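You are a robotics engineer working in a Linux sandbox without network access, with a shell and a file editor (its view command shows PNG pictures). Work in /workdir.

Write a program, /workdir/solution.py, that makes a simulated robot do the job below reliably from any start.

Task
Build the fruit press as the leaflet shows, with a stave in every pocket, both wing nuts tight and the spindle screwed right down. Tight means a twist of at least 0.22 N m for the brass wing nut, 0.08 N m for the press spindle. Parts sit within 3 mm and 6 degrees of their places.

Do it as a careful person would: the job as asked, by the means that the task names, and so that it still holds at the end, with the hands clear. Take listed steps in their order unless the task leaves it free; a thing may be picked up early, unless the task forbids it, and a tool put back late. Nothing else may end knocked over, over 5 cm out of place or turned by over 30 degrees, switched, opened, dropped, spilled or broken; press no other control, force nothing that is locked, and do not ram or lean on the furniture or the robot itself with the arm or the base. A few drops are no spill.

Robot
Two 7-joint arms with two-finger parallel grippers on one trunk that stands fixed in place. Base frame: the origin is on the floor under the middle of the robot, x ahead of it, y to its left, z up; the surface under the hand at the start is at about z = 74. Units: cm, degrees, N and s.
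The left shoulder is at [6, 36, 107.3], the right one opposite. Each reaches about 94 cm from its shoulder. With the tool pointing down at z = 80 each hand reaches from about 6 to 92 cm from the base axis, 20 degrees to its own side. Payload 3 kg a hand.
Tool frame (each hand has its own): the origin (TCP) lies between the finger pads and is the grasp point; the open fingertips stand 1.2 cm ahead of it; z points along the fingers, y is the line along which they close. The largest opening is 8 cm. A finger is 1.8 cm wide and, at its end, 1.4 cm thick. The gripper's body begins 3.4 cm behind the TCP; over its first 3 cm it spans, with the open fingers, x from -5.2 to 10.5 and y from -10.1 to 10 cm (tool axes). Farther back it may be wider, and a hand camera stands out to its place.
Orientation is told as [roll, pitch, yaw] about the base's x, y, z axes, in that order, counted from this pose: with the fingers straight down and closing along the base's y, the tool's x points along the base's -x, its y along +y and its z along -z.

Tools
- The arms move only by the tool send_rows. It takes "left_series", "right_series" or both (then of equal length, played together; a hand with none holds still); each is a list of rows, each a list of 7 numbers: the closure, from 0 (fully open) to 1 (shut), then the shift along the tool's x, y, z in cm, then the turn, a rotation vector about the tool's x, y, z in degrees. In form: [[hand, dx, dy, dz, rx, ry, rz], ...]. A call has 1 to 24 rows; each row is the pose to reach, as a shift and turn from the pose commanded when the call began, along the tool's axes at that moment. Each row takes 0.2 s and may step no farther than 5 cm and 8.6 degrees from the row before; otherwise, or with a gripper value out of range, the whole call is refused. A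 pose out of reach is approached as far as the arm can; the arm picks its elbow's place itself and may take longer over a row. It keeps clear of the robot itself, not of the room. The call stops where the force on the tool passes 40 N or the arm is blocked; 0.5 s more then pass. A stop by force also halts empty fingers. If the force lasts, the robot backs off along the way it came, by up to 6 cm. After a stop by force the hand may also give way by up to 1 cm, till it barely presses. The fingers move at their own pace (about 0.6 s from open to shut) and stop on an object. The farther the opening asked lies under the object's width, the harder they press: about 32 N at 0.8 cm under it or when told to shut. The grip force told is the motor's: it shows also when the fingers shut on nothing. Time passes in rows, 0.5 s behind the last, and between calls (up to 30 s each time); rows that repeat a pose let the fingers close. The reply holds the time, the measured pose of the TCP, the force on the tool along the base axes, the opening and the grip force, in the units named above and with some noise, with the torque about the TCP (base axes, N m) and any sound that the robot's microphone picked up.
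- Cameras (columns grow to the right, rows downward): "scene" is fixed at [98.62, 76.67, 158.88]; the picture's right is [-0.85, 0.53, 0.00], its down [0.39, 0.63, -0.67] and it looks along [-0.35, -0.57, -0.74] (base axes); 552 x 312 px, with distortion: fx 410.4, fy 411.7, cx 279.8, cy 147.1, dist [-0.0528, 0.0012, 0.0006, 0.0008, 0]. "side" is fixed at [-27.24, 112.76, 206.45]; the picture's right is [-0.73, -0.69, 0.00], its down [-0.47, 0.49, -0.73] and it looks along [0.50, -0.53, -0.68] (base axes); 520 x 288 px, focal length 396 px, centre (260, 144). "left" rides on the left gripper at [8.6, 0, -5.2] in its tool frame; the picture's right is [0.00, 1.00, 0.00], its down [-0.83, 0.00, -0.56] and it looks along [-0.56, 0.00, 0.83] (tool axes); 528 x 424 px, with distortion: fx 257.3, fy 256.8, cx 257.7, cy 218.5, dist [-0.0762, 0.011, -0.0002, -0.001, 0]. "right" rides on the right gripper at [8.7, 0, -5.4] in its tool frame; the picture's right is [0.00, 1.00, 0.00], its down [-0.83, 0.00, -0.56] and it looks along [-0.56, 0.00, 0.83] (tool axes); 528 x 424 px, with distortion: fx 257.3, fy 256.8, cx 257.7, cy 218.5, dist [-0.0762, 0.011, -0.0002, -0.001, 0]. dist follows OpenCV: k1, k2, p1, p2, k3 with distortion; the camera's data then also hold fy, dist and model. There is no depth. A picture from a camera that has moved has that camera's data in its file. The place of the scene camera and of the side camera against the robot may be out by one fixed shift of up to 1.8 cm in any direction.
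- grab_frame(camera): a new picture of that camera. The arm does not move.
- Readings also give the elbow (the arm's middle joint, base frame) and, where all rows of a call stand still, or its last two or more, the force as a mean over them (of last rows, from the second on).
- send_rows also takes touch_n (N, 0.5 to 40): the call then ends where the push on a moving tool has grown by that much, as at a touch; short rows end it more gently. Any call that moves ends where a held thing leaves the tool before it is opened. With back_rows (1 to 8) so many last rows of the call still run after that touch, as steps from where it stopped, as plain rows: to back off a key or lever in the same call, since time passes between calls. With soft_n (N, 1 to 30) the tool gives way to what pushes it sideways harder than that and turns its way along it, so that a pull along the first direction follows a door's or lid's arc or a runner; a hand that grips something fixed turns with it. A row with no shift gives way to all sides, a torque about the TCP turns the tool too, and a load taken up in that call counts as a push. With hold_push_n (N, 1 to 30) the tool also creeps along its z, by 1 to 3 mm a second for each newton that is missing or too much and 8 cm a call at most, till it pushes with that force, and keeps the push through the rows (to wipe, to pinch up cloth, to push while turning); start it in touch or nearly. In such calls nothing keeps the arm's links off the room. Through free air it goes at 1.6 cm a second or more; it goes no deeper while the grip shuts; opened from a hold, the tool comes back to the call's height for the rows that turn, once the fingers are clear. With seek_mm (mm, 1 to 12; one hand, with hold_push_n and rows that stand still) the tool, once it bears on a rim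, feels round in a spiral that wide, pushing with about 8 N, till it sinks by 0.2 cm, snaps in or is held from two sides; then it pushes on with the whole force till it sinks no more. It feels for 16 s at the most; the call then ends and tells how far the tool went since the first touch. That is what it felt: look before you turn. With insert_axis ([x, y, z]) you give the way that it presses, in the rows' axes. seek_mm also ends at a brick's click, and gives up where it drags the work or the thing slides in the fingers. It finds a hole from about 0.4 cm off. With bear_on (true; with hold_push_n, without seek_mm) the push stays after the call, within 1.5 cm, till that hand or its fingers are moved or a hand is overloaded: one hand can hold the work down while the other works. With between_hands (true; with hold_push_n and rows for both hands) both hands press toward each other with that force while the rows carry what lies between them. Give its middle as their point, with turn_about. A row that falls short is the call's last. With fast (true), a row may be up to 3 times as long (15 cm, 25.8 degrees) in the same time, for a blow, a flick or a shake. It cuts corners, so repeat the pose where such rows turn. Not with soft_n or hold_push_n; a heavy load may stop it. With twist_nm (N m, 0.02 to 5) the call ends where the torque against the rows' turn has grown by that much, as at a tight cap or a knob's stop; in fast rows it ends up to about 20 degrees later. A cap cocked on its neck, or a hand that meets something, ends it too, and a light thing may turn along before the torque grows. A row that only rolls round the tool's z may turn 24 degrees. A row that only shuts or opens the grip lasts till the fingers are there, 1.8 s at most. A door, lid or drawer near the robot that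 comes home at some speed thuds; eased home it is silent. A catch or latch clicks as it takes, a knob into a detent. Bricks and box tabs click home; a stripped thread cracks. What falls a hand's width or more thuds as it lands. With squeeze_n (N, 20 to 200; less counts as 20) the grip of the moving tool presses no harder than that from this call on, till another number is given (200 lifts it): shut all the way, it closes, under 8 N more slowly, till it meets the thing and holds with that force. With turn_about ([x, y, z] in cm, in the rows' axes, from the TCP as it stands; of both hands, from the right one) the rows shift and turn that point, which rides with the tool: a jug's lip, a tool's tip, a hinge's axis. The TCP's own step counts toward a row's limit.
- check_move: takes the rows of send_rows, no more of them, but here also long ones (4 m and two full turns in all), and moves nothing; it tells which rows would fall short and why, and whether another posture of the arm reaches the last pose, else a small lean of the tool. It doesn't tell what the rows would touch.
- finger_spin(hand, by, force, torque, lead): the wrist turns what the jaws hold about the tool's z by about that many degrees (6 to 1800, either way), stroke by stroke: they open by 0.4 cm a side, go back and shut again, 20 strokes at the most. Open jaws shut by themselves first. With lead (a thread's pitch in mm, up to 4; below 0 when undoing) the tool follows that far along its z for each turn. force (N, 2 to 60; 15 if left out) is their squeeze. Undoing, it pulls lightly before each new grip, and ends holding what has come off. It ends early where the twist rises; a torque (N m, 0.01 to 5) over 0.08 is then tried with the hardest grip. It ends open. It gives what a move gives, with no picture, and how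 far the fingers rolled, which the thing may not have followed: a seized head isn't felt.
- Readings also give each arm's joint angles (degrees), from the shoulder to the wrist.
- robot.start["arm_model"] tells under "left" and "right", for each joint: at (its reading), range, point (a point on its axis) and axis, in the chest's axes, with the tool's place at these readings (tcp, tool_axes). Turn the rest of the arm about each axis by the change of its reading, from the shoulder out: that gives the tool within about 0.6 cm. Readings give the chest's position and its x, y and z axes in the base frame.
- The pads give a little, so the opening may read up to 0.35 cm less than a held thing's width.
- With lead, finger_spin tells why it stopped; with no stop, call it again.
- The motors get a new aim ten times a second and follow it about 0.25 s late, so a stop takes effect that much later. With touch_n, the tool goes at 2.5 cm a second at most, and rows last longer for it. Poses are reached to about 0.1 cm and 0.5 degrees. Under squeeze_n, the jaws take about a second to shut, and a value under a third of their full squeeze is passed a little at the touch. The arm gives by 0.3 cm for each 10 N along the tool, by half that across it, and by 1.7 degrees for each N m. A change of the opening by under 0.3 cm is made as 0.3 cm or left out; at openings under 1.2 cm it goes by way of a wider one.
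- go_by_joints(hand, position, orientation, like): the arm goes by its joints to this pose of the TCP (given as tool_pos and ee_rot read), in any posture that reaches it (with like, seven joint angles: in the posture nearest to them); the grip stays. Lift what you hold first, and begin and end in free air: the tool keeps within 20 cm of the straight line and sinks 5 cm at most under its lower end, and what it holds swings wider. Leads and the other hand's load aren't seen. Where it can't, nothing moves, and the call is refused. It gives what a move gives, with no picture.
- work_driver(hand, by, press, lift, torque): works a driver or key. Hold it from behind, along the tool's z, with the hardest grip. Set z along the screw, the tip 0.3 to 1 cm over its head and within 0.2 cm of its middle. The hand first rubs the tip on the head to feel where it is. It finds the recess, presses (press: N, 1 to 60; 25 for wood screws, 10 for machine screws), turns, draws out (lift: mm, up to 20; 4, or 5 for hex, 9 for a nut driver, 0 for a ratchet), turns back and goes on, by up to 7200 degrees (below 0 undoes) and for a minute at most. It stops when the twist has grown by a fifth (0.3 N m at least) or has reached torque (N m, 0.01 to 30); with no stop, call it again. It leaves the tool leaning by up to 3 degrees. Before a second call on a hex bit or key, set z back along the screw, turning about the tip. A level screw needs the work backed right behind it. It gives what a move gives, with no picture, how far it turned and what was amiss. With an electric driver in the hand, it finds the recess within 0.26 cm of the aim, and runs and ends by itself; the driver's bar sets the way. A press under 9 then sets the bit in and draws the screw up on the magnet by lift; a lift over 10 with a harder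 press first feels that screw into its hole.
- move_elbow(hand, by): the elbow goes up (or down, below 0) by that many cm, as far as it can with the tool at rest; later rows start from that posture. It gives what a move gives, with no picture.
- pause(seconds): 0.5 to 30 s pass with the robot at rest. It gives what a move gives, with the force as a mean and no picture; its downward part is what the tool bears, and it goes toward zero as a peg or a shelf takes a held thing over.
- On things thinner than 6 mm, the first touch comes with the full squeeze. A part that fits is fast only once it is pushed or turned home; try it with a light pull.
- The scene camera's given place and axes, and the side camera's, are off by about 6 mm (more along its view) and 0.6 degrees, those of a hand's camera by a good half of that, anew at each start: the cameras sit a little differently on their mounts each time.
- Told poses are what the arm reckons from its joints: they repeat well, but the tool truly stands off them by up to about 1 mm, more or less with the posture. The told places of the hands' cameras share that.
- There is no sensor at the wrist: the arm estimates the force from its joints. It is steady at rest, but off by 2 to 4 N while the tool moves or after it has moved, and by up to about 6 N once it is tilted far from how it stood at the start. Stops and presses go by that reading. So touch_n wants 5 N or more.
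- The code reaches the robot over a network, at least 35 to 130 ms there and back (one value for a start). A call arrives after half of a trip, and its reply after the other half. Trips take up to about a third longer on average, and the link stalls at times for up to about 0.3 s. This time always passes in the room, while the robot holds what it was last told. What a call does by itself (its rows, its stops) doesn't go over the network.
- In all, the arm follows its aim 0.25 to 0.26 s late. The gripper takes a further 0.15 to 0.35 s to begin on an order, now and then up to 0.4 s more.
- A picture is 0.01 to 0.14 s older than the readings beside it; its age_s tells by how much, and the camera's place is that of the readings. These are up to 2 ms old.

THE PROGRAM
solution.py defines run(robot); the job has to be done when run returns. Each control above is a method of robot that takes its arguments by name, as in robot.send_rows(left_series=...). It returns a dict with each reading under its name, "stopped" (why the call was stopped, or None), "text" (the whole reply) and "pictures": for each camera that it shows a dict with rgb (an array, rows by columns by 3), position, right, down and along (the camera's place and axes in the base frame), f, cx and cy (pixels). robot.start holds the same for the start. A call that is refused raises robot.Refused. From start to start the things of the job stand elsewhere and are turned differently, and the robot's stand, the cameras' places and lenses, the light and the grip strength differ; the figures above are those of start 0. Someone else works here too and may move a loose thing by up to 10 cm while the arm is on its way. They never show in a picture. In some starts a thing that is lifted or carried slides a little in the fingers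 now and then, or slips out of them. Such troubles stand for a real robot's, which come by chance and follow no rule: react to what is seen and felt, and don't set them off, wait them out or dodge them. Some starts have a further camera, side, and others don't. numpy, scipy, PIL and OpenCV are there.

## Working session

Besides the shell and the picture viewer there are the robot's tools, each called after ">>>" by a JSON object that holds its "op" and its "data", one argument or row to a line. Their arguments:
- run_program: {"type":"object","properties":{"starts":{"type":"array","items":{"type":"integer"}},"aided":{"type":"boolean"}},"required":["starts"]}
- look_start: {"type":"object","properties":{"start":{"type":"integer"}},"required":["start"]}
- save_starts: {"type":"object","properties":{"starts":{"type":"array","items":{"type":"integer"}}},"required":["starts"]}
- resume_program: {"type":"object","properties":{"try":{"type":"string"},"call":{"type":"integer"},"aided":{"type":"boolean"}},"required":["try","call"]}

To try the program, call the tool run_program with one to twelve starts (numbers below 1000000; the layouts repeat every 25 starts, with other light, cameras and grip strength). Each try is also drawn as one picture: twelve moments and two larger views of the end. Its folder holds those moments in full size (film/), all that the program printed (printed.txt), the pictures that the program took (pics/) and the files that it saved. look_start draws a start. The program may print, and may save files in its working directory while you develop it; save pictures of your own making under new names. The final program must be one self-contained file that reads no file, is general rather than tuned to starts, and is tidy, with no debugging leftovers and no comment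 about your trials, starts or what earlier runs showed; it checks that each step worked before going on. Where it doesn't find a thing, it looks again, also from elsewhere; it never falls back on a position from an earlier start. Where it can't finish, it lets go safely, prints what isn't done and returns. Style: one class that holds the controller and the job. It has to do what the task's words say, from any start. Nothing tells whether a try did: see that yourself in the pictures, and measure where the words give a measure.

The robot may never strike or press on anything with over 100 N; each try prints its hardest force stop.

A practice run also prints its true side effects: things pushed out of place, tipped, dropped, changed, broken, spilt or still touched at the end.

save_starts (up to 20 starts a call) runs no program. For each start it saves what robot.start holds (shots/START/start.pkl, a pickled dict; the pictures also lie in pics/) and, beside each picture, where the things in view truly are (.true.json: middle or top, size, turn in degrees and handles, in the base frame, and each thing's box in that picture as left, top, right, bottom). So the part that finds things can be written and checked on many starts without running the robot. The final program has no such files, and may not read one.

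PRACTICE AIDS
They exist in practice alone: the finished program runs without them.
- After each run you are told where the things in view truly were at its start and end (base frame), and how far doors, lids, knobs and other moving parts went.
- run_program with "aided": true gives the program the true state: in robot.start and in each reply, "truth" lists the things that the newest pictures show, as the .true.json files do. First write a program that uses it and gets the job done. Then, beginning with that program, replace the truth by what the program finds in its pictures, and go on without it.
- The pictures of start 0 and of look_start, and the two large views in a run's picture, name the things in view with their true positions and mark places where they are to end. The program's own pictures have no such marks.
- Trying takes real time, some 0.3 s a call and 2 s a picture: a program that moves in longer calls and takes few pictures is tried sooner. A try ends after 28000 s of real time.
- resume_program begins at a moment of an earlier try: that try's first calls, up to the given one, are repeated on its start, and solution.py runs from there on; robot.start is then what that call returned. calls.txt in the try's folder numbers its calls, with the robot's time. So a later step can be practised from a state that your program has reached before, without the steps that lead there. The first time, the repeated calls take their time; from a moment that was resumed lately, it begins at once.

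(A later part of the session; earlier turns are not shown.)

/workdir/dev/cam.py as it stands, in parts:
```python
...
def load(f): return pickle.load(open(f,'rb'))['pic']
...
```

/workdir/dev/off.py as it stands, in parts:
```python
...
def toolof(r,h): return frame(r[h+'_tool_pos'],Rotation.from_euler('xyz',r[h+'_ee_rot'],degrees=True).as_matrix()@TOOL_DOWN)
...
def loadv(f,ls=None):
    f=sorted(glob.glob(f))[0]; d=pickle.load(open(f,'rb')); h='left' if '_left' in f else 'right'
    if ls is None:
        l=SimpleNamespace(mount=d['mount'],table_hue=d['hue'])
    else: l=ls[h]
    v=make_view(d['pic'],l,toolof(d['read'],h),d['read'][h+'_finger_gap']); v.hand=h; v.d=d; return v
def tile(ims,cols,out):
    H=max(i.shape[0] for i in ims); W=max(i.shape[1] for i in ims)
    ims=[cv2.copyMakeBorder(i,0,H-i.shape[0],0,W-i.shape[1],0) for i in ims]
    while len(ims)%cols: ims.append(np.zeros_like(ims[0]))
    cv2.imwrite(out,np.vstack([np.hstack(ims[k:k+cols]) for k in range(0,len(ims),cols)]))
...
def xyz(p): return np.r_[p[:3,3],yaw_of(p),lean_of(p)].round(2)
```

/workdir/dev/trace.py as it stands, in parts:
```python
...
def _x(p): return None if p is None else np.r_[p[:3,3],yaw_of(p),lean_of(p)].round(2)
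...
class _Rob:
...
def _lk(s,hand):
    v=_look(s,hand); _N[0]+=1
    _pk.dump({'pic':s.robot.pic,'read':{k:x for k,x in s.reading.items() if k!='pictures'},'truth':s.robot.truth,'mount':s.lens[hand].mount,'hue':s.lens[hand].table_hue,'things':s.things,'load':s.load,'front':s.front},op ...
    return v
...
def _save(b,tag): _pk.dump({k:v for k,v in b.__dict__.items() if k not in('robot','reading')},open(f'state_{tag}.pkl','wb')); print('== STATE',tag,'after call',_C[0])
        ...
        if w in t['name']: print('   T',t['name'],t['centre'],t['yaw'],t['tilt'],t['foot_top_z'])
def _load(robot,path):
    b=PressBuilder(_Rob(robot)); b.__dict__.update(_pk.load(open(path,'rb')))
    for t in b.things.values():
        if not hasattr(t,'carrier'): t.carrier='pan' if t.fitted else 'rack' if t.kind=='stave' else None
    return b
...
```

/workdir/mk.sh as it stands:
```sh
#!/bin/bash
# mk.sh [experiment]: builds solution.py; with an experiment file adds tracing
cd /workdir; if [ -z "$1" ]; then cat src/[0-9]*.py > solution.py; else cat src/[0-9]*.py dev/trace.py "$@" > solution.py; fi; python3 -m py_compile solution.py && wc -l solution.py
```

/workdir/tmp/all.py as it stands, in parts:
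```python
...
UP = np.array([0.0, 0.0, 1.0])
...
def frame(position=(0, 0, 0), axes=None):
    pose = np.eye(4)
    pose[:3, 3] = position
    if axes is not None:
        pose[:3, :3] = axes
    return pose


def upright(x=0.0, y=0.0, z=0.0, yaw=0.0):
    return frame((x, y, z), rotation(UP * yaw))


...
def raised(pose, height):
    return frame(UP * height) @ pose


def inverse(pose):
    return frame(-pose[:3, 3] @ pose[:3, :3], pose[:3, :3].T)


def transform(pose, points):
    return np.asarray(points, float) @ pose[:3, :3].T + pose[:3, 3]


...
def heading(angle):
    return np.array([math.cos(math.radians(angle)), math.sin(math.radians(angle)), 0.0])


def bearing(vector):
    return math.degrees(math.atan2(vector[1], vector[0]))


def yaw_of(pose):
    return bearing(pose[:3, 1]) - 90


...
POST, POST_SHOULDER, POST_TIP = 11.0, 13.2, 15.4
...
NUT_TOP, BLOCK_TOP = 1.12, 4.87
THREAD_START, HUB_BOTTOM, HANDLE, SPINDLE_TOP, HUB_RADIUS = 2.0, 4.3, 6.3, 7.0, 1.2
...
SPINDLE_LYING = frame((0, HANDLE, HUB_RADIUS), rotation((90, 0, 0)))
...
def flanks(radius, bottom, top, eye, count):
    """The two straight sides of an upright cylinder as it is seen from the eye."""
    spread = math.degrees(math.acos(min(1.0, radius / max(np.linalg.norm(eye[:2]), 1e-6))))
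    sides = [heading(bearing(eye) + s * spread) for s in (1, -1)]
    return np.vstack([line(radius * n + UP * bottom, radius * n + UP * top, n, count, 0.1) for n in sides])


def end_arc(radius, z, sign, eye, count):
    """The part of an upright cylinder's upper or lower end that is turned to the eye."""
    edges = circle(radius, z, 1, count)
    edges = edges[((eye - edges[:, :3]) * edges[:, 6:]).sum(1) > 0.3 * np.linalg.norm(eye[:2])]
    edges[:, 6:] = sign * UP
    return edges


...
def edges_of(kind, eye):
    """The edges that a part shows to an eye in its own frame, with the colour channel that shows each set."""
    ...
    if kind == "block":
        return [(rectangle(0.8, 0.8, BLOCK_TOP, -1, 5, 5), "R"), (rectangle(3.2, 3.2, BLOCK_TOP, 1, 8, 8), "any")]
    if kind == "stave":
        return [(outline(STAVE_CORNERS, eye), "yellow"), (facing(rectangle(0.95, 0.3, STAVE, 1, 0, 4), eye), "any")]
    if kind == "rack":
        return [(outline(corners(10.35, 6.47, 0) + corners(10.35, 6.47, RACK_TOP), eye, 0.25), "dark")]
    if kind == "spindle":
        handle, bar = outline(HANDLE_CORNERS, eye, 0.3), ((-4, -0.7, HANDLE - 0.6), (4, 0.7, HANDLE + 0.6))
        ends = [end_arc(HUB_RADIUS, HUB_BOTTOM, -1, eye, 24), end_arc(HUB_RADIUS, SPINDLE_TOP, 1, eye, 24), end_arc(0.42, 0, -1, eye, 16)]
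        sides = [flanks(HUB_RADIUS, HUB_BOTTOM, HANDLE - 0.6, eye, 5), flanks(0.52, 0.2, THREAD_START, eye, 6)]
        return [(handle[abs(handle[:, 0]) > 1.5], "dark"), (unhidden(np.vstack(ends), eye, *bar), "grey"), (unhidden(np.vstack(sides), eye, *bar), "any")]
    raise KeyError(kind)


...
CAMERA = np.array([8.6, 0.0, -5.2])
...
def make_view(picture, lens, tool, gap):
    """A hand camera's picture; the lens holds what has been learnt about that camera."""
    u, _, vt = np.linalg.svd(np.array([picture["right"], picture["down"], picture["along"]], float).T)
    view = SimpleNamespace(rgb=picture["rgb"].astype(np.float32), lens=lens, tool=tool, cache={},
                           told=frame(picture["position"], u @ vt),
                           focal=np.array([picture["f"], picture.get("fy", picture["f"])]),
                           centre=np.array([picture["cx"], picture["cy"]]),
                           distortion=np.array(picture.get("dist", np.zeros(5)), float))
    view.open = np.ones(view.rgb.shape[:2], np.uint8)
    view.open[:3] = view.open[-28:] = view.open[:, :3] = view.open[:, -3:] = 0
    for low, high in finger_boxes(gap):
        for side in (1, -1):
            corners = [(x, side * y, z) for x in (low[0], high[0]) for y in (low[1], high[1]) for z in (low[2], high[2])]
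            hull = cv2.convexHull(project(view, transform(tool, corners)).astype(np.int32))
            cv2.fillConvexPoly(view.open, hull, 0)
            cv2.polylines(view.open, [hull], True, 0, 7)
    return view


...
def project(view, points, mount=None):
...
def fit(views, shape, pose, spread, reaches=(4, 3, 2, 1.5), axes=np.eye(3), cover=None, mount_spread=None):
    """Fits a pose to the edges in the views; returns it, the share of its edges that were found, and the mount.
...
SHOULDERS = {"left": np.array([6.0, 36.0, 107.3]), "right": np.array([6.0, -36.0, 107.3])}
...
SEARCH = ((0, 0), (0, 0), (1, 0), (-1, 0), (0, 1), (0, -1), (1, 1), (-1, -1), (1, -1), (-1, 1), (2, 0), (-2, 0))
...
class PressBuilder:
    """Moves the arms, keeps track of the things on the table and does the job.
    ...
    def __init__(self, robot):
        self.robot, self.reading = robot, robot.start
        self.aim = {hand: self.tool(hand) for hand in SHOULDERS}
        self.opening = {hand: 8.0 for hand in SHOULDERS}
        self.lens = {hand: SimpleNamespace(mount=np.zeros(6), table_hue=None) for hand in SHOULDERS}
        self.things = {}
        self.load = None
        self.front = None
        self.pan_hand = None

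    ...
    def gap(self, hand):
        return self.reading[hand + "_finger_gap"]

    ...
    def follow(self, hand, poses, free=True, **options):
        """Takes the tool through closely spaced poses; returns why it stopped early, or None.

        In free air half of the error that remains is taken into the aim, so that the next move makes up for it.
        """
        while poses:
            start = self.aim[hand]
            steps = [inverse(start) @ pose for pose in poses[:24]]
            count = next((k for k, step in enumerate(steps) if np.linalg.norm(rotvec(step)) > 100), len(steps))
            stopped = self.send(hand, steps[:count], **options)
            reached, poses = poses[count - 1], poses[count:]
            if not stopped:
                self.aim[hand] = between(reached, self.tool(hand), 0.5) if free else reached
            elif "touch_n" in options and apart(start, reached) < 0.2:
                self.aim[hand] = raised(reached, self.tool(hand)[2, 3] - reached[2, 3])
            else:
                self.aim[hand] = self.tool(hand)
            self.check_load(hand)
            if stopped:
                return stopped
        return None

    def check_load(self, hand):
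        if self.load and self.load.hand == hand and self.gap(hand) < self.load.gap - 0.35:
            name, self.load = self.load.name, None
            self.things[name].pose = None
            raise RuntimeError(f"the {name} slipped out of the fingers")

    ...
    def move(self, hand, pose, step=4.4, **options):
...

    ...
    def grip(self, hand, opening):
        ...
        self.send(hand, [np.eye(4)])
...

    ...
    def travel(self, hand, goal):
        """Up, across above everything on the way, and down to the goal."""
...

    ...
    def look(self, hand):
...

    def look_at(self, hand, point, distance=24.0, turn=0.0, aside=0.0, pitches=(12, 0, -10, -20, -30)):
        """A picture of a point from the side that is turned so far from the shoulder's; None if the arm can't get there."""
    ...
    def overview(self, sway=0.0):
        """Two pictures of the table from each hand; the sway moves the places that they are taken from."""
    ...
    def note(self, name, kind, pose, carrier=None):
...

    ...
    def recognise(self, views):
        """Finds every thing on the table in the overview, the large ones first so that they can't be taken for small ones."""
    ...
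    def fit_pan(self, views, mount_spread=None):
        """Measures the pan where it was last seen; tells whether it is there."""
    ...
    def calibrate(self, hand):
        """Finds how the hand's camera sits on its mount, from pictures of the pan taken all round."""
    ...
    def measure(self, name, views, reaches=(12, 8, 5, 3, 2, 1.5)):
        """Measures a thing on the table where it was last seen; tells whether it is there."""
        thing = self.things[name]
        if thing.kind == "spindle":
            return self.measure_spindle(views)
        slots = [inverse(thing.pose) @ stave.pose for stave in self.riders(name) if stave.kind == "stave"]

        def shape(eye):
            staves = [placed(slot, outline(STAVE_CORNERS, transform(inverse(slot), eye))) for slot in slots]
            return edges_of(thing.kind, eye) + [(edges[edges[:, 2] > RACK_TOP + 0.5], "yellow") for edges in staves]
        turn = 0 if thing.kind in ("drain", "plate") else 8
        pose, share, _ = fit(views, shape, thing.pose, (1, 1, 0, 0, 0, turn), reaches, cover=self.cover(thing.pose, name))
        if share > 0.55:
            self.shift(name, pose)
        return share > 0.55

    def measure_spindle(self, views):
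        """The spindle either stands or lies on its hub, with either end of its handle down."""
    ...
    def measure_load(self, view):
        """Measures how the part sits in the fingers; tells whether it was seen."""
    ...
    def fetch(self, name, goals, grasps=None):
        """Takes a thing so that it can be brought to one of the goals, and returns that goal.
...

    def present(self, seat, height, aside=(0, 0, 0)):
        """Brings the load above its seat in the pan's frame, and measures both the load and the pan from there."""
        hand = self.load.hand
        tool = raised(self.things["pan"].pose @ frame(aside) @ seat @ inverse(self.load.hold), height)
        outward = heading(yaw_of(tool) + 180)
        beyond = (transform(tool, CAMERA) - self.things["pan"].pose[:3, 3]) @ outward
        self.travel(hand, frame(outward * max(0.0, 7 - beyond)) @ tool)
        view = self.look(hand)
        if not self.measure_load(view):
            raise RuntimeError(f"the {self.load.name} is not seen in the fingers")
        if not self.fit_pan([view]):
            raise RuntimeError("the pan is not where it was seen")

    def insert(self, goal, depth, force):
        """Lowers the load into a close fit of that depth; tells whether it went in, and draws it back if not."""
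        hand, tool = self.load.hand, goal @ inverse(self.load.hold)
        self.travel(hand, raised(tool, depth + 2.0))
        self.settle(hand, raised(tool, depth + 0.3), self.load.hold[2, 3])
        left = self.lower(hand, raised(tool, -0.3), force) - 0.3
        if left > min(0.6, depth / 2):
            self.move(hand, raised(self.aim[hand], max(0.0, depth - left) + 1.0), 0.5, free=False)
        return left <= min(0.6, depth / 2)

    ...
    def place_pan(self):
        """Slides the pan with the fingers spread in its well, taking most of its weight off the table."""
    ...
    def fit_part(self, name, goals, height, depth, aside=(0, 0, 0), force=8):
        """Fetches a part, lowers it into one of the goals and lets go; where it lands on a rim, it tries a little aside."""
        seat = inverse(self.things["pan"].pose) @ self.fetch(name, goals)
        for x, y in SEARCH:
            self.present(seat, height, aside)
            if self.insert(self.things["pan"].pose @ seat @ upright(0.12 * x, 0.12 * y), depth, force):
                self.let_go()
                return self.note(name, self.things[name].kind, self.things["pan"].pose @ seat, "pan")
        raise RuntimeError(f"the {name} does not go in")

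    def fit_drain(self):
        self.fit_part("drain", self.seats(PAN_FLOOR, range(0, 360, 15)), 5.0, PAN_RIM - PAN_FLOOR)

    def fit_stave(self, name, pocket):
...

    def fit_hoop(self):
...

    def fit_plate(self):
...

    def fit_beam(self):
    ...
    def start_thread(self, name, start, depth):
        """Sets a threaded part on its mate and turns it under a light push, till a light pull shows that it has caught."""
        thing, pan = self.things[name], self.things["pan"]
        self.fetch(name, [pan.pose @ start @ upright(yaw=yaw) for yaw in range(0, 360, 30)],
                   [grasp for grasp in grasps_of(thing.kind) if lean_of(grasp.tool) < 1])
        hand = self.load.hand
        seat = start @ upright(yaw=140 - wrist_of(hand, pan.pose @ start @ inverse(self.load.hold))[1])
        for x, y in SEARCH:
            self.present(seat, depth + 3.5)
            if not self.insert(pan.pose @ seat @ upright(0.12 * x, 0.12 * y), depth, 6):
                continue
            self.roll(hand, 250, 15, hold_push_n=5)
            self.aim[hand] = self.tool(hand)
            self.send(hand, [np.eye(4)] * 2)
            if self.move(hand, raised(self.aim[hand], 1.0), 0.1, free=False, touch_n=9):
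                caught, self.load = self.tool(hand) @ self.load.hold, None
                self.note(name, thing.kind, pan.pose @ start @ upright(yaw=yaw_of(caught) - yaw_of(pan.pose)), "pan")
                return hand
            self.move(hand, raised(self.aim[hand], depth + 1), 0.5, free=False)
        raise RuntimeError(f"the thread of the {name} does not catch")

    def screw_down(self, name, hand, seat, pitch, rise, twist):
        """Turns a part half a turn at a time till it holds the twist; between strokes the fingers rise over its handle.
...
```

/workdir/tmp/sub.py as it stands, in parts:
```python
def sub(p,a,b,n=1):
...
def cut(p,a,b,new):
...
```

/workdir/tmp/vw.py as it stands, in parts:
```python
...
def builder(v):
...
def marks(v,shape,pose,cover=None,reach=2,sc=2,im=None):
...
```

View /workdir/start0/pics/000_scene.png

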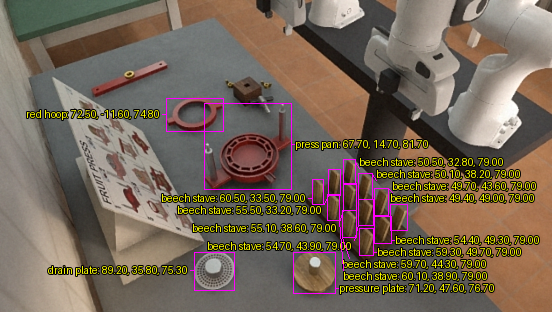

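```bash
cd /workdir && cat dev/x2.py; cat tmp/sub.py dev/off.py tmp/vw.py tmp/sv.py tmp/d2.py tmp/a4.py; ls runs runs/028_start0
```

```text
def run(robot):
    b=_load(robot,'/workdir/runs/010_start0/state_cal.pkl'); _C[0]=66
    b.things['first nut'].pose=upright(57.2,-18.3,74,-246); b.things['second nut'].pose=upright(47.6,-11.9,74,-231)
    b.things['spindle'].pose=upright(52.9,-6.0,74,-8.2)@SPINDLE_LYING
    B=b.things['block'].pose
    goals=[B@upright(z=BLOCK_TOP-2.2,yaw=y) for y in range(0,360,15)]
    goal=b.fetch('spindle',goals); h=b.load.hand; b.look(h); _save(b,'held')
    tool=goal@inverse(b.load.hold); print(_x(tool),wrist_of(h,tool))
    b.travel(h,raised(tool,5.2)); v=b.look(h); print(b.measure_load(v),b.measure('block',[v])); print(_st(b,h)); _save(b,'over')
    print('\n'*12)
def sub(p,a,b,n=1):
    p='/workdir/src/'+[f for f in __import__('os').listdir('/workdir/src') if f.startswith(str(p))][0] if isinstance(p,int) else p
    s=open(p).read(); assert a in s,(p,a); open(p,'w').write(s.replace(a,b) if n==0 else s.replace(a,b,n))
def cut(p,a,b,new):
    p='/workdir/src/'+[f for f in __import__('os').listdir('/workdir/src') if f.startswith(str(p))][0] if isinstance(p,int) else p
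    s=open(p).read(); i=s.index(a); j=s.index(b,i+1) if b else len(s); open(p,'w').write(s[:i]+new+s[j:])
# offline helpers
import glob,pickle,json,sys,time
import os
_src=''.join(open(_f).read() for _f in sorted(glob.glob('/workdir/src/[0-9]*.py'))); _fn=f'/workdir/tmp/all.py'; open(_fn,'w').write(_src); exec(compile(_src,_fn,'exec'))
np.set_printoptions(precision=3,suppress=True,linewidth=170)
def toolof(r,h): return frame(r[h+'_tool_pos'],Rotation.from_euler('xyz',r[h+'_ee_rot'],degrees=True).as_matrix()@TOOL_DOWN)
def lenses(): return {h:SimpleNamespace(mount=np.zeros(6),table_hue=np.zeros(2)) for h in ('left','right')}
def loadv(f,ls=None):
    f=sorted(glob.glob(f))[0]; d=pickle.load(open(f,'rb')); h='left' if '_left' in f else 'right'
    if ls is None:
        l=SimpleNamespace(mount=d['mount'],table_hue=d['hue'])
    else: l=ls[h]
    v=make_view(d['pic'],l,toolof(d['read'],h),d['read'][h+'_finger_gap']); v.hand=h; v.d=d; return v
def tile(ims,cols,out):
    H=max(i.shape[0] for i in ims); W=max(i.shape[1] for i in ims)
    ims=[cv2.copyMakeBorder(i,0,H-i.shape[0],0,W-i.shape[1],0) for i in ims]
    while len(ims)%cols: ims.append(np.zeros_like(ims[0]))
    cv2.imwrite(out,np.vstack([np.hstack(ims[k:k+cols]) for k in range(0,len(ims),cols)]))
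def draw(v,shape,pose,sc=3,pad=25,hidden=None):
    im=cv2.resize(v.rgb[:,:,::-1].astype(np.uint8),None,fx=sc,fy=sc,interpolation=cv2.INTER_CUBIC); U=[]; eye=camera_pose(v)[:3,3]
    for E,ch in shape(transform(inverse(pose),eye)):
        P=transform(pose,E[:,:3]); px=project(v,P); ok=in_sight(v,px)
        if hidden: ok&=~hidden(P,eye)
        uv=(px+0.5)*sc-0.5; U.append(uv[ok])
        for u,o in zip(uv,ok): cv2.circle(im,(int(round(u[0])),int(round(u[1]))),1,(0,255,0) if o else (255,0,0),-1)
    U=np.vstack(U)
    if not len(U): return im[:50,:50]
    lo=np.maximum(U.min(0)-pad,0).astype(int); hi=(U.max(0)+pad).astype(int)
    return im[lo[1]:hi[1],lo[0]:hi[0]]
def xyz(p): return np.r_[p[:3,3],yaw_of(p),lean_of(p)].round(2)
exec(open('/workdir/dev/off.py').read())
def builder(v):
    b=PressBuilder.__new__(PressBuilder); d=v.d; b.things=d['things']; b.load=d['load']; b.reading=d['read']; b.front=d.get('front'); b.lens={'left':v.lens,'right':v.lens}; return b
def marks(v,shape,pose,cover=None,reach=2,sc=2,im=None):
    if im is None: im=cv2.resize(v.rgb[:,:,::-1].astype(np.uint8),None,fx=sc,fy=sc,interpolation=cv2.INTER_CUBIC)
    eye=camera_pose(v)[:3,3]; depth=None if cover is None else depth_map(v,cover)
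    for E,ch in shape(transform(inverse(pose),eye)):
        W=placed(pose,E); px=project(v,W[:,:3]); ok=in_sight(v,px)
        if depth is not None: ok&=np.linalg.norm(W[:,:3]-v.told[:3,3],axis=1)<depth[patches(v,W[:,:3])]+1.8
        if not len(W): continue
        q,n,g=find_edges(v,W,ch,reach,None); good=g&(abs(((q-px)*n).sum(1))<1)
        for u,o,k in zip((px+.5)*sc-.5,ok,good): cv2.circle(im,(int(round(u[0])),int(round(u[1]))),2 if o else 1,((0,255,0) if k else (0,255,255)) if o else (255,0,0),-1)
    return im
# sv.py run cols [numbers]: tile the saved hand pictures
import sys,glob,pickle,numpy as np,cv2
exec(open('/workdir/dev/off.py').read())
fs=sorted(glob.glob(f'/workdir/runs/{sys.argv[1]}*/v*.pkl')); sel=[int(a) for a in sys.argv[3:]]
ims=[]
for f in fs:
    n=int(f.split('/v')[-1][:3])
    if sel and n not in sel: continue
    im=np.ascontiguousarray(pickle.load(open(f,'rb'))['pic']['rgb'][::-1,::-1,::-1]); cv2.putText(im,f.split('/')[-1][:6],(5,415),0,.7,(0,255,255),2); ims.append(im)
tile(ims,int(sys.argv[2]),'/workdir/tmp/a.png')
exec(open('dev/off.py').read())
def scene(i):
    ls=lenses(); vs=[loadv(f,ls) for f in sorted(glob.glob(f'runs/00[67]_start{i}/v*.pkl'))]
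    for h in ls:
        hs=[]
        for v in vs:
            if v.hand!=h: continue
            P=np.array([(x,y,74) for x in range(60,85) for y in range(-55,55,2)],float); px=project(v,P); ok=in_sight(v,px)
            hs.append(sample(hues(v)[0],px[ok][None])[0])
        ls[h].table_hue=np.median(np.vstack(hs),0)
    return vs
for i in map(int,sys.argv[1:]):
    vs=scene(i); front=table_front(vs); out=f'{i:2d} front {front} '; things={}
    reg=(front+1,103,-72,68)
    for k,room in (('pan',0),('leaflet',0),('beam',1),('hoop',4),('rack',5),('plate',3),('block',2.5),('drain',3.5),('nut',1),('lying spindle',0.1),('standing spindle',0)):
        T=terrain_of([t for t in things.values() if not('spindle' in k and t.kind=='spindle') and not(k[0]=='s' and t.kind=='block')])
        al=lambda p:T.distance[cells(p)]>=max(room,.01)
        if k=='leaflet': m=detect(vs,k,(things['pan'].pose[0,3]+8,115,-30,45),2,yaws=np.arange(-20,21,2))
        else: m=detect(vs,k,reg,3 if k=='nut' else 2,al)
        out+=f"{k[:5]} "+'/'.join(f'{s*100:.0f}' for s,_ in m)+' '
        for j in range(2 if k=='nut' else 1):
            things[k+('2' if j else '')]=SimpleNamespace(kind=k.split()[-1],pose=m[j][1]@(SPINDLE_LYING if k[:2]=='ly' else np.eye(4)),score=m[j][0])
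        if k=='rack':
            for j,s in enumerate(SLOTS): things[f'stave{j}']=SimpleNamespace(kind='stave',pose=m[0][1]@s,score=1)
    print(out,flush=True); pickle.dump((front,things),open(f'tmp/det{i}.pkl','wb'))
    xs=np.arange(112,32,-.3); ys=np.arange(70,-72,-.3); X=np.stack([*np.meshgrid(xs,ys,indexing='ij'),np.full((len(xs),len(ys)),75.2)],-1)
    tot=0;W=1e-12
    for v in vs:
        px=project(v,X); w=in_sight(v,px)/((X-v.told[:3,3])**2).sum(-1)**2; tot=tot+w[...,None]*sample(v.rgb,px); W=W+w
    im=np.ascontiguousarray((tot/W[...,None])[:,:,::-1].astype(np.uint8))
    for n,t in things.items():
        if t.kind=='stave': continue
        P=transform(t.pose,SOLIDS[t.kind]); M=np.zeros(im.shape[:2],np.uint8); M[np.clip(np.rint((112-P[:,0])/.3).astype(int),0,len(xs)-1),np.clip(np.rint((70-P[:,1])/.3).astype(int),0,len(ys)-1)]=1
        if n[:5]=='stand' and t.score<.55: continue
        cv2.drawContours(im,cv2.findContours(cv2.dilate(M,np.ones((3,3))),cv2.RETR_EXTERNAL,cv2.CHAIN_APPROX_NONE)[0],-1,(0,255,0) if t.kind!='spindle' else (255,0,255),1)
    im[int((112-front)/.3)]=(255,255,0); cv2.putText(im,str(i),(5,20),0,0.7,(0,255,255),2); cv2.imwrite(f'tmp/sc{i}.png',im)
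exec(open('dev/off.py').read())
b=PressBuilder.__new__(PressBuilder); b.__dict__.update(pickle.load(open('runs/010_start0/state_cal.pkl','rb')))
b.things['spindle'].pose=upright(52.9,-6.0,74,-8.2)@SPINDLE_LYING
b.things['first nut'].pose=upright(57.2,-18.3,74,-246); b.things['second nut'].pose=upright(47.6,-11.9,74,-231)
T=b.terrain('spindle'); p=b.things['spindle'].pose
def why(h,tool,op):
    pts=arm_points(h,tool,op); d=pts[:,2]-T.slim[cells(pts)]; print(xyz(tool),'%.0f %.2f'%(slack(h,tool),d.min()),transform(inverse(tool),pts[d.argmin()]),pts[d.argmin()],awkwardness(h,tool,op,T))
for g in grasps_of('spindle')[2:]: why('right',p@g.tool,g.opening)
g=grasps_of('spindle')[2]; B=b.things['block'].pose
for y in range(0,360,45): why('right',B@upright(z=BLOCK_TOP-2.2,yaw=y)@g.tool,3.1)
goals=[B@upright(z=BLOCK_TOP-2.2,yaw=y) for y in range(0,360,15)]
b.take=lambda n,p:print('take',p.hand,xyz(b.things[n].pose@p.grasp.tool),p.cost)
b.set_down=lambda s:(print('down',xyz(s@inverse(SPINDLE_LYING))),setattr(b.things['spindle'],'pose',s))
t=time.time(); print(xyz(b.fetch('spindle',goals)),time.time()-t)
runs:
003_start0
004_start0
005_start0
006_start1
006_start10
006_start11
006_start12
006_start2
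006_start3
006_start4
006_start5
006_start6
006_start7
006_start8
006_start9
007_start13
007_start14
007_start15
007_start16
007_start17
007_start18
007_start19
007_start20
007_start21
007_start22
007_start23
007_start24
008_start0
009_start0
010_start0
011_start0
012_start0
013_start0
014_start0
015_start0
016_start0
017_start0
018_start0
019_start0
020_start0
021_start0
022_start0
023_start0
024_start0
025_start0
026_start0
027_start0
028_start0

runs/028_start0:
calls.txt
film
film.png
pics
printed.txt
solution.py
state_held.pkl
state_over.pkl
v001_right.pkl
v002_right.pkl
v003_right.pkl
v004_right.pkl
```

```bash
cd /workdir && cat > tmp/e1.py <<'EOF'
exec(open('/workdir/tmp/sub.py').read())
sub(3,'told=frame(picture["position"], u @ vt),','told=frame(transform(tool, lens.place), u @ vt),')
sub(5,'self.lens = {hand: SimpleNamespace(mount=np.zeros(6), table_hue=None) for hand in SHOULDERS}',
 '''self.lens = {hand: SimpleNamespace(place=transform(inverse(self.tool(hand)), robot.start["pictures"][hand]["position"]),
                                           mount=np.zeros(6), table_hue=None) for hand in SHOULDERS}''')
sub(6,'''        self.check_load(hand)
        picture = self.robot.grab_frame(camera=hand)["pictures"][hand]
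        return make_view(picture, self.lens[hand], self.tool(hand), self.gap(hand))''','''        self.reading = self.robot.grab_frame(camera=hand)
        self.check_load(hand)
        return make_view(self.reading["pictures"][hand], self.lens[hand], self.tool(hand), self.gap(hand))''')
sub(6,'''        if thing.kind == "spindle":
            return self.measure_spindle(views)
''','''        if thing.kind in ("pan", "spindle"):
            return self.fit_pan(views) if thing.kind == "pan" else self.measure_spindle(views)
''')
sub(2,'''        ends = [end_arc(HUB_RADIUS, HUB_BOTTOM, -1, eye, 24), end_arc(HUB_RADIUS, SPINDLE_TOP, 1, eye, 24), end_arc(0.42, 0, -1, eye, 16)]
        sides = [flanks(HUB_RADIUS, HUB_BOTTOM, HANDLE - 0.6, eye, 5), flanks(0.52, 0.2, THREAD_START, eye, 6)]''',
'''        ends = [end_arc(HUB_RADIUS, HUB_BOTTOM, -1, eye, 24), end_arc(HUB_RADIUS, SPINDLE_TOP, 1, eye, 24)]
        sides = [flanks(HUB_RADIUS, HUB_BOTTOM, HANDLE - 0.6, eye, 5), flanks(0.52, 0.2, THREAD_START, eye, 6), end_arc(0.42, 0, -1, eye, 16)]''')
cut(7,'    def present(','    def insert(','''    def present(self, base, seat, height, aside=(0, 0, 0)):
        """Brings the load above its seat in the base's frame, and measures both the load and the base from there."""
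        hand, pose = self.load.hand, self.things[base].pose
        tool = raised(pose @ frame(aside) @ seat @ inverse(self.load.hold), height)
        outward = heading(yaw_of(tool) + 180)
        beyond = (transform(tool, CAMERA) - pose[:3, 3]) @ outward
        self.travel(hand, frame(outward * max(0.0, 7 - beyond) * (base == "pan")) @ tool)
        view = self.look(hand)
        if not self.measure_load(view):
            raise RuntimeError(f"the {self.load.name} is not seen in the fingers")
        if not self.measure(base, [view]):
            raise RuntimeError(f"the {base} is not where it was seen")

''')
sub(8,'self.present(seat, height, aside)','self.present("pan", seat, height, aside)')
sub(8,'self.present(seat, depth + 3.5)','self.present("pan", seat, depth + 3.5)')
sub(8,'    def fit_drain(self):','''    def stand_spindle(self):
        """Stands the spindle in its block, where it can be taken by its top; the handle slides down the open fingers."""
        block, depth = self.things["block"], 2.2
        seat = inverse(block.pose) @ self.fetch("spindle", [block.pose @ upright(z=BLOCK_TOP - depth, yaw=yaw) for yaw in range(0, 360, 15)])
        hand = self.load.hand
        for x, y in SEARCH:
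            self.present("block", seat, depth + 3)
            if self.insert(block.pose @ seat @ upright(0.15 * x, 0.15 * y), depth, 6):
                self.load = None
                self.note("spindle", "spindle", raised(block.pose @ seat, depth - HUB_BOTTOM), "block")
                self.grip(hand, 5.0)
                back = frame(-4.5 * heading(bearing(self.aim[hand][:3, 2]))) @ self.aim[hand]
                self.move(hand, back, 0.4)
                return self.move(hand, raised(back, 6))
        raise RuntimeError("the spindle does not go into its block")

    def fit_drain(self):''')
sub('/workdir/dev/off.py','    v=make_view(','''    l.place=d['place'] if 'place' in d else transform(inverse(toolof(d['read'],h)),d['pic']['position'])
    v=make_view(''')
sub('/workdir/dev/trace.py',"'mount':s.lens[hand].mount,","'mount':s.lens[hand].mount,'place':s.lens[hand].place,")
sub('/workdir/dev/trace.py',"def _load(robot,path):\n    b=PressBuilder(_Rob(robot));","def _load(robot,path):\n    b=PressBuilder.__new__(PressBuilder); b.robot=_Rob(robot); b.reading=robot.start;")
EOF
python3 tmp/e1.py
cat > dev/x1.py <<'EOF'
def run(robot):
    b=PressBuilder(_Rob(robot)); views=b.overview(); b.recognise(views)
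    b.place_pan(); print(_x(b.things['pan'].pose)); 
    b.calibrate('right'); b.calibrate('left')
    b.things['first nut'].pose=upright(57.2,-18.3,74,-246); b.things['second nut'].pose=upright(47.6,-11.9,74,-231)
    b.things['spindle'].pose=upright(52.9,-6.0,74,-8.2)@SPINDLE_LYING
    _save(b,'cal')
    b.stand_spindle(); _save(b,'stood')
    v=[b.look_at('right',transform(b.things['spindle'].pose,UP*5),18,t) for t in (0,70)]
    print(b.measure('spindle',v),_x(b.things['spindle'].pose),_x(b.things['block'].pose))
    b.fit_drain()
    for k in range(12): b.fit_stave(f'stave {k+1}',(k+6)%12)
    b.fit_hoop(); b.fit_plate(); b.fit_beam(); _save(b,'beam')
    for n,x in (('first nut',POST),('second nut',-POST)):
        h=b.start_thread(n,upright(x,0,POST_TIP-.05),0.8); b.screw_down(n,h,14.6,0.125,0,0.42)
    _save(b,'nuts')
    h=b.start_thread('spindle',upright(0,0,13.6),2.0); _save(b,'started'); b.look(h)
    print('\n'*12)
EOF
./mk.sh dev/x1.py; python3 - <<'EOF'
import pickle
d=pickle.load(open('/workdir/runs/028_start0/v001_right.pkl','rb')); print(d['read'].keys())
EOF
tail -3 runs/028_start0/calls.txt | cut -c1-300
```

```text
1296 solution.py
dict_keys(['stopped', 'text', 'clock', 'left_tool_pos', 'left_ee_rot', 'left_contact_force', 'left_mean force', 'left_torque', 'left_finger_gap', 'left_finger_force', 'left_joint angles', 'left_elbow', 'right_tool_pos', 'right_ee_rot', 'right_contact_force', 'right_mean force', 'right_torque', 'right_finger_gap', 'right_finger_force', 'right_joint angles', 'right_elbow', "right joints allow a turn about the tool's z of", 'chest position', 'chest axes'])
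95 148.4 s send_rows
96 149.1 s send_rows
97 149.2 s grab_frame
```

>>> {"op": "run_program", "data": {
  "starts": [0]
}}

```text
start 0: the program crashed; ended at 5 s after 4 calls; force stops 0; side effects: none; picture: runs/029_start0/film.png
truly, at the start (base frame, cm): press pan middle [67.7, 14.7, 81.7], turned -173.0 degrees; drain plate middle [89.2, 35.8, 75.3], turned 173.0 degrees; beech stave middle [49.4, 49.0, 79.0], turned -86.0 degrees; beech stave middle [49.7, 43.6, 79.0], turned -86.0 degrees; beech stave middle [50.1, 38.2, 79.0], turned -86.0 degrees; beech stave middle [50.5, 32.8, 79.0], turned -86.0 degrees; beech stave middle [54.4, 49.3, 79.0], turned -86.0 degrees; beech stave middle [54.7, 43.9, 79.0], turned -86.0 degrees; beech stave middle [55.1, 38.6, 79.0], turned -86.0 degrees; beech stave middle [55.5, 33.2, 79.0], turned -86.0 degrees; beech stave middle [59.3, 49.7, 79.0], turned -86.0 degrees; beech stave middle [59.7, 44.3, 79.0], turned -86.0 degrees; beech stave middle [60.1, 38.9, 79.0], turned -86.0 degrees; beech stave middle [60.5, 33.5, 79.0], turned -86.0 degrees; red hoop middle [72.5, -11.6, 74.8], turned -95.0 degrees; pressure plate middle [71.2, 47.6, 76.7], turned -87.0 degrees
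truly, at the end (base frame, cm): press pan middle [67.7, 14.7, 81.7], turned -173.0 degrees; drain plate middle [89.2, 35.8, 75.3], turned 173.0 degrees; beech stave middle [49.4, 49.0, 79.0], turned -86.0 degrees; beech stave middle [49.7, 43.6, 79.0], turned -86.0 degrees; beech stave middle [50.1, 38.2, 79.0], turned -86.0 degrees; beech stave middle [50.5, 32.8, 79.0], turned -86.0 degrees; beech stave middle [54.4, 49.3, 79.0], turned -86.0 degrees; beech stave middle [54.7, 43.9, 79.0], turned -86.0 degrees; beech stave middle [55.1, 38.6, 79.0], turned -86.0 degrees; beech stave middle [55.5, 33.2, 79.0], turned -86.0 degrees; beech stave middle [59.3, 49.7, 79.0], turned -86.0 degrees; beech stave middle [59.7, 44.3, 79.0], turned -86.0 degrees; beech stave middle [60.1, 38.9, 79.0], turned -86.0 degrees; beech stave middle [60.5, 33.5, 79.0], turned -86.0 degrees; red hoop middle [72.5, -11.6, 74.8], turned -95.0 degrees; pressure plate middle [71.2, 47.6, 76.7], turned -87.0 degrees
Traceback (most recent call last):
  File "solution.py", line 1280, in run
    b=PressBuilder(_Rob(robot)); views=b.overview(); b.recognise(views)
                                       ~~~~~~~~~~^^
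  File "solution.py", line 824, in overview
    views.append(self.look(hand))
                 ~~~~~~~~~^^^^^^
  File "solution.py", line 1257, in _lk
    v=_look(s,hand); _N[0]+=1
  File "solution.py", line 804, in look
    return make_view(self.reading["pictures"][hand], self.lens[hand], self.tool(hand), self.gap(hand))
                                                                      ~~~~~~~~~^^^^^^
  File "solution.py", line 657, in tool
    axes = Rotation.from_euler("xyz", self.reading[hand + "_ee_rot"], degrees=True).as_matrix()
                                      ~~~~~~~~~~~~^^^^^^^^^^^^^^^^^^
KeyError: 'right_ee_rot'
```

```bash
cd /workdir && python3 - <<'EOF'
exec(open('/workdir/tmp/sub.py').read())
sub(6,'''        self.reading = self.robot.grab_frame(camera=hand)
        self.check_load(hand)
        return make_view(self.reading["pictures"][hand], self.lens[hand], self.tool(hand), self.gap(hand))''','''        self.check_load(hand)
        picture = self.robot.grab_frame(camera=hand)["pictures"][hand]
        return make_view(picture, self.lens[hand], self.tool(hand), self.gap(hand))''')
EOF
./mk.sh dev/x1.py
```

```text
1296 solution.py
```

>>> {"op": "run_program", "data": {
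  "starts": [0],
  "aided": true
}}

```text
start 0: the program crashed; ended at 202 s after 115 calls; force stops 0; side effects: none; picture: runs/030_start0/film.png
truly, at the start (base frame, cm): press pan middle [67.7, 14.7, 81.7], turned -173.0 degrees; drain plate middle [89.2, 35.8, 75.3], turned 173.0 degrees; beech stave middle [49.4, 49.0, 79.0], turned -86.0 degrees; beech stave middle [49.7, 43.6, 79.0], turned -86.0 degrees; beech stave middle [50.1, 38.2, 79.0], turned -86.0 degrees; beech stave middle [50.5, 32.8, 79.0], turned -86.0 degrees; beech stave middle [54.4, 49.3, 79.0], turned -86.0 degrees; beech stave middle [54.7, 43.9, 79.0], turned -86.0 degrees; beech stave middle [55.1, 38.6, 79.0], turned -86.0 degrees; beech stave middle [55.5, 33.2, 79.0], turned -86.0 degrees; beech stave middle [59.3, 49.7, 79.0], turned -86.0 degrees; beech stave middle [59.7, 44.3, 79.0], turned -86.0 degrees; beech stave middle [60.1, 38.9, 79.0], turned -86.0 degrees; beech stave middle [60.5, 33.5, 79.0], turned -86.0 degrees; red hoop middle [72.5, -11.6, 74.8], turned -95.0 degrees; pressure plate middle [71.2, 47.6, 76.7], turned -87.0 degrees
truly, at the end (base frame, cm): press pan middle [58.5, 9.2, 81.7], turned 162.0 degrees; drain plate middle [89.2, 35.8, 75.3], turned 173.0 degrees; beech stave middle [49.4, 49.0, 79.0], turned -86.0 degrees; beech stave middle [49.7, 43.6, 79.0], turned -86.0 degrees; beech stave middle [50.1, 38.2, 79.0], turned -86.0 degrees; beech stave middle [50.5, 32.8, 79.0], turned -86.0 degrees; beech stave middle [54.4, 49.3, 79.0], turned -86.0 degrees; beech stave middle [54.7, 43.9, 79.0], turned -86.0 degrees; beech stave middle [55.1, 38.6, 79.0], turned -86.0 degrees; beech stave middle [55.5, 33.2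, 79.0], turned -86.0 degrees; beech stave middle [59.3, 49.7, 79.0], turned -86.0 degrees; beech stave middle [59.7, 44.3, 79.0], turned -86.0 degrees; beech stave middle [60.1, 38.9, 79.0], turned -86.0 degrees; beech stave middle [60.5, 33.5, 79.0], turned -86.0 degrees; red hoop middle [72.5, -11.6, 74.8], turned -95.0 degrees; pressure plate middle [71.2, 47.6, 76.7], turned -87.0 degrees
81] 
     v19 fit share 0.88 moved [ 0.04 -0.01  0.01] [ 0.85 -1.93  0.83] 
    lower left 0.01 err [ 0.02 -0.03] [-0.41 -0.12 -0.09] c89 t152.2 r [ 51.18 -32.2   75.64 -52.47  39.6 ] F[0.0, -2.4, 1.5] M[0.25, -0.03, 0.09] gap 4.39
  took spindle cost 1.9 at [ 48.6  -28.84  75.2   37.62  90.  ] c92 t156.0 r [ 51.13 -32.16  78.15 -51.94  40.  ] F[1.8, -1.0, -0.4] M[0.07, 0.06, 0.2] gap 2.33
     v20 fit share 0.84 moved [-0.18  0.02  0.03] [-2.65 -1.82 -0.14] 
     v20 fit share 0.88 moved [-0.2   0.05  0.03] [-3.65 -2.75 -0.15] 
    hold [3.06 0.15 2.92] [-43.19  42.43 -82.18]
     v20 fit share 0.56 moved [-0.11 -0.16  0.  ] [0.   0.   5.33] 
    lower left -0.03 err [0.02 0.02] [-0.11  0.06 -0.09] c100 t171.0 r [  55.72  -11.21   80.52 -219.77   54.9 ] F[1.6, -3.5, -1.1] M[0.27, 0.03, 0.07] gap 2.33
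== STATE stood after call 103
     v22 fit share 0.41 moved [ 0.06 -0.02 -0.12] [ 1.09 -3.52  1.36] 
     v22 fit share 0.55 moved [-0.39 -0.04 -0.02] [-5.21  3.69  7.78] 
     v22 fit share 0.54 moved [-0.08 -0.01  0.11] [-2.08 -0.64 -0.6 ] 
     v22 fit share 0.61 moved [-0.4  -0.03 -0.05] [-5.25  3.78 -0.14] 
     v22 fit share 0.37 moved [-0.1  -0.1   0.01] [-2.32  4.3   0.13] 
     v22 fit share 0.57 moved [-0.32  0.04 -0.15] [-4.33  6.71 -6.98] 
True [  54.4   -11.42   74.55 -129.78    6.47] [ 55.14 -10.91  74.     5.33   0.  ]
     v23 fit share 0.54 moved [ 0.2  -0.17  0.  ] [0. 0. 0.] 
Traceback (most recent call last):
  File "solution.py", line 1289, in run
    b.fit_drain()
    ~~~~~~~~~~~^^
  File "solution.py", line 1168, in fit_drain
    self.fit_part("drain", self.seats(PAN_FLOOR, range(0, 360, 15)), 5.0, PAN_RIM - PAN_FLOOR)
    ~~~~~~~~~~~~~^^^^^^^^^^^^^^^^^^^^^^^^^^^^^^^^^^^^^^^^^^^^^^^^^^^^^^^^^^^^^^^^^^^^^^^^^^^^^
  File "solution.py", line 1143, in fit_part
    seat = inverse(self.things["pan"].pose) @ self.fetch(name, goals)
                                              ~~~~~~~~~~^^^^^^^^^^^^^
  File "solution.py", line 1034, in fetch
    self.take(name, plan)
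    ~~~~~~~~~^^^^^^^^^^^^
  File "solution.py", line 1253, in g
    r=f(s,*a,**k); print(fmt(s,r,*a,**k)); return r
  File "solution.py", line 976, in take
    raise RuntimeError(f"the {name} is not where it was seen")
RuntimeError: the drain is not where it was seen
```

```bash
cd /workdir && python3 tmp/sv.py 030 3 19 20 21 22 23 17; cut -c1-200 runs/030_start0/printed.txt | grep -v "fit share" | head -50; grep "v1[0-6] \|v5 " runs/030_start0/printed.txt | cut -c1-200
```

```text
    pan True [68.3  13.2  74.    6.69  0.  ]
    lower left -0.02 err [-0.05 -0.02] [0.11 0.3  0.11] c22 t33.0 l [ 68.25  13.18  78.63 -38.2    0.32] F[-0.2, 0.0, 0.9] M[-0.07, 0.07, 0.1] gap 3.2
[ 58.2    7.94  74.   -21.3    0.  ]
    pan True [ 58.14   8.06  74.   -18.32   0.  ]
    pan True [ 58.05   8.05  74.   -18.4    0.  ]
== STATE cal after call 68
    lower left 0.07 err [0.01 0.04] [ 0.03  0.2  -0.05] c76 t129.2 r [53.47 -2.76 75.69 81.2   0.2 ] F[1.3, 0.3, -0.3] M[-0.1, 0.28, 0.15] gap 2.73
  took spindle cost 1.8 at [53.92  0.17 75.2  -8.75 90.  ] c79 t132.6 r [53.45 -2.79 78.07 81.2   0.3 ] F[0.7, 0.0, -1.9] M[0.12, 0.1, 0.05] gap 1.29
    lower left 0.77 err [0.05 0.02] [-0.16 -0.12  0.05] c81 t138.5 r [  50.44  -31.14   75.66 -233.2     0.28] F[-0.7, -0.5, -1.5] M[0.09, 0.01, 0.27] gap 1.29 stop
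    lower left 0.01 err [ 0.02 -0.03] [-0.41 -0.12 -0.09] c89 t152.2 r [ 51.18 -32.2   75.64 -52.47  39.6 ] F[0.0, -2.4, 1.5] M[0.25, -0.03, 0.09] gap 4.39
  took spindle cost 1.9 at [ 48.6  -28.84  75.2   37.62  90.  ] c92 t156.0 r [ 51.13 -32.16  78.15 -51.94  40.  ] F[1.8, -1.0, -0.4] M[0.07, 0.06, 0.2] gap 2.33
    hold [3.06 0.15 2.92] [-43.19  42.43 -82.18]
    lower left -0.03 err [0.02 0.02] [-0.11  0.06 -0.09] c100 t171.0 r [  55.72  -11.21   80.52 -219.77   54.9 ] F[1.6, -3.5, -1.1] M[0.27, 0.03, 0.07] gap 2.33
== STATE stood after call 103
True [  54.4   -11.42   74.55 -129.78    6.47] [ 55.14 -10.91  74.     5.33   0.  ]
Traceback (most recent call last):
  File "solution.py", line 1289, in run
    b.fit_drain()
    ~~~~~~~~~~~^^
  File "solution.py", line 1168, in fit_drain
    self.fit_part("drain", self.seats(PAN_FLOOR, range(0, 360, 15)), 5.0, PAN_RIM - PAN_FLOOR)
    ~~~~~~~~~~~~~^^^^^^^^^^^^^^^^^^^^^^^^^^^^^^^^^^^^^^^^^^^^^^^^^^^^^^^^^^^^^^^^^^^^^^^^^^^^^
  File "solution.py", line 1143, in fit_part
    seat = inverse(self.things["pan"].pose) @ self.fetch(name, goals)
                                              ~~~~~~~~~~^^^^^^^^^^^^^
  File "solution.py", line 1034, in fetch
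    self.take(name, plan)
    ~~~~~~~~~^^^^^^^^^^^^
  File "solution.py", line 1253, in g
    r=f(s,*a,**k); print(fmt(s,r,*a,**k)); return r
  File "solution.py", line 976, in take
    raise RuntimeError(f"the {name} is not where it was seen")
RuntimeError: the drain is not where it was seen
     v5 fit share 0.93 moved [ 0.33 -0.3   0.  ] [ 0.    0.   -1.19] [ 0.    0.04 -0.68 -0.35  0.24  0.15]
     v5 fit share 0.99 moved [-0.03  0.    0.  ] [ 0.    0.   -0.12] [ 0.    0.1  -0.76 -0.25  0.22  0.15]
     v11 fit share 0.94 moved [-0.05  0.11  0.  ] [0.   0.   3.24] [ 0.06 -0.3   0.14 -0.27 -0.08 -0.08]
     v11 fit share 0.98 moved [-0.01  0.01  0.  ] [ 0.    0.   -0.25] [ 0.05 -0.18  0.08 -0.09 -0.04 -0.03]
```

View /workdir/tmp/a.png

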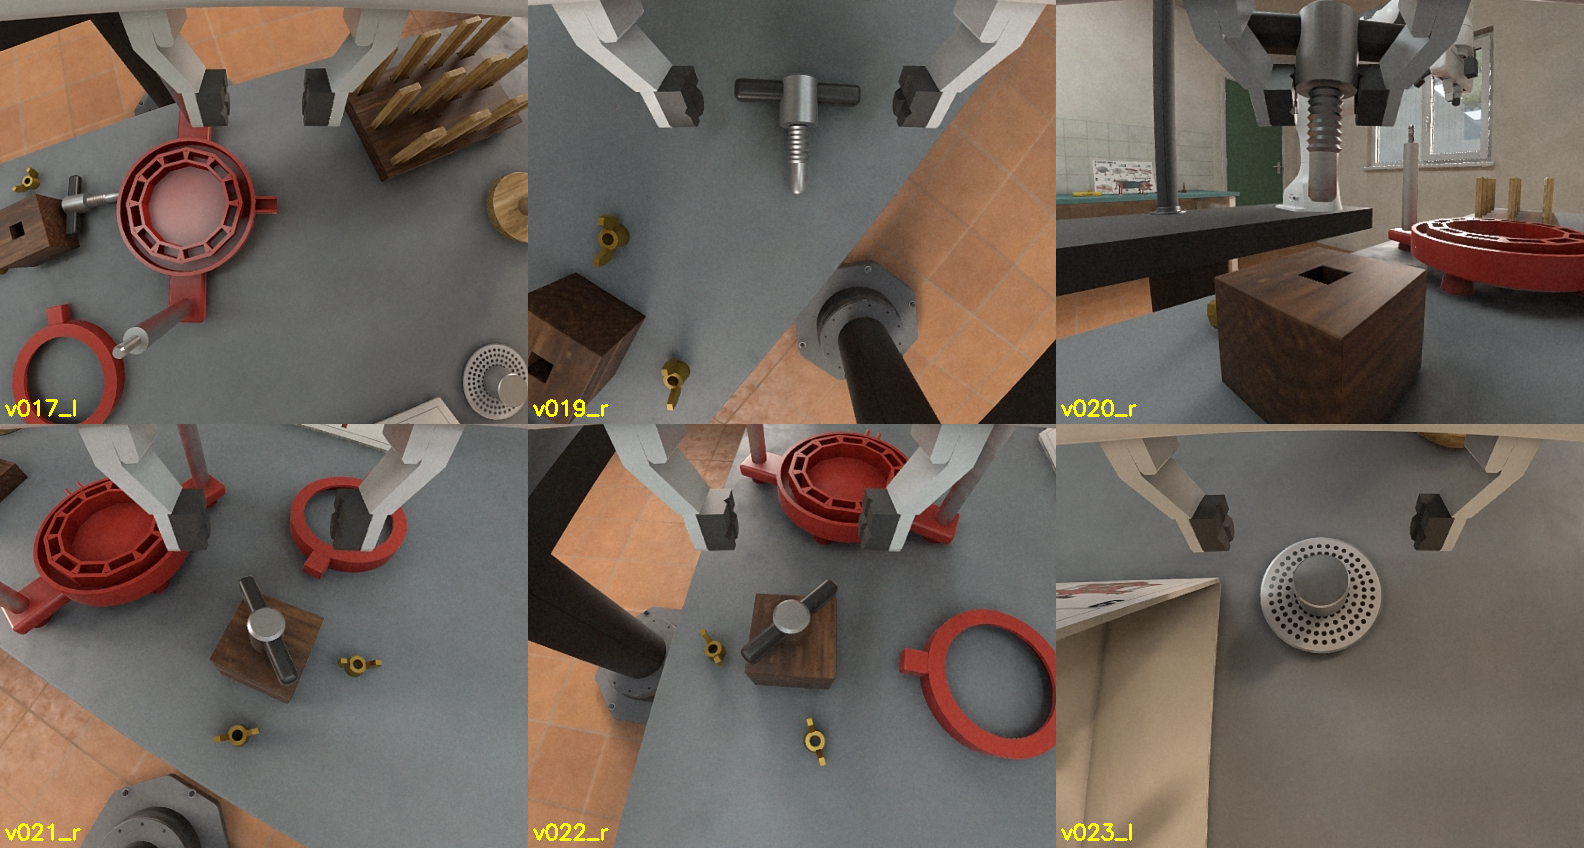

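```bash
cd /workdir && cat > tmp/b1.py <<'EOF'
exec(open('/workdir/tmp/vw.py').read())
def crop(im,v,p,r,sc):
    c=(project(v,np.array([p]))[0]*sc).astype(int); im=cv2.copyMakeBorder(im,r,r,r,r,0); return im[c[1]:c[1]+2*r,c[0]:c[0]+2*r]
ims=[]
v=loadv('runs/030_start0/v023*'); b=builder(v); p=b.things['drain'].pose
q,s,_=fit([v],lambda e:edges_of('drain',e),p,(1,1,0,0,0,0),(12,8,5,3,2,1.5)); print(xyz(p),xyz(q),s,[ (t['centre']) for t in v.d['truth'] if 'drain' in t['name']])
ims.append(crop(marks(v,lambda e:edges_of('drain',e),q,sc=3),v,q[:3,3],250,3))
vs=[loadv('runs/030_start0/v02%d*'%k) for k in (1,2)]; b=builder(vs[1]); p=b.things['spindle'].pose; print(xyz(p))
print(b.measure('block',vs),xyz(b.things['block'].pose))
for v in vs:
    im=marks(v,lambda e:edges_of('block',e),b.things['block'].pose,sc=3)
    ims.append(crop(marks(v,lambda e:edges_of('spindle',e),b.things['spindle'].pose,sc=3,im=im),v,transform(p,UP*5),250,3))
tile(ims,3,'tmp/a.png')
EOF
python3 tmp/b1.py
```

```text
[89.   35.75 74.    0.    0.  ] [89.2  35.58 74.    0.    0.  ] 0.5409836065573771 [[89.2, 35.8, 75.3]]
[  55.14  -10.91   74.57 -129.67    0.  ]
True [ 54.76 -11.02  74.     3.07   0.  ]
```

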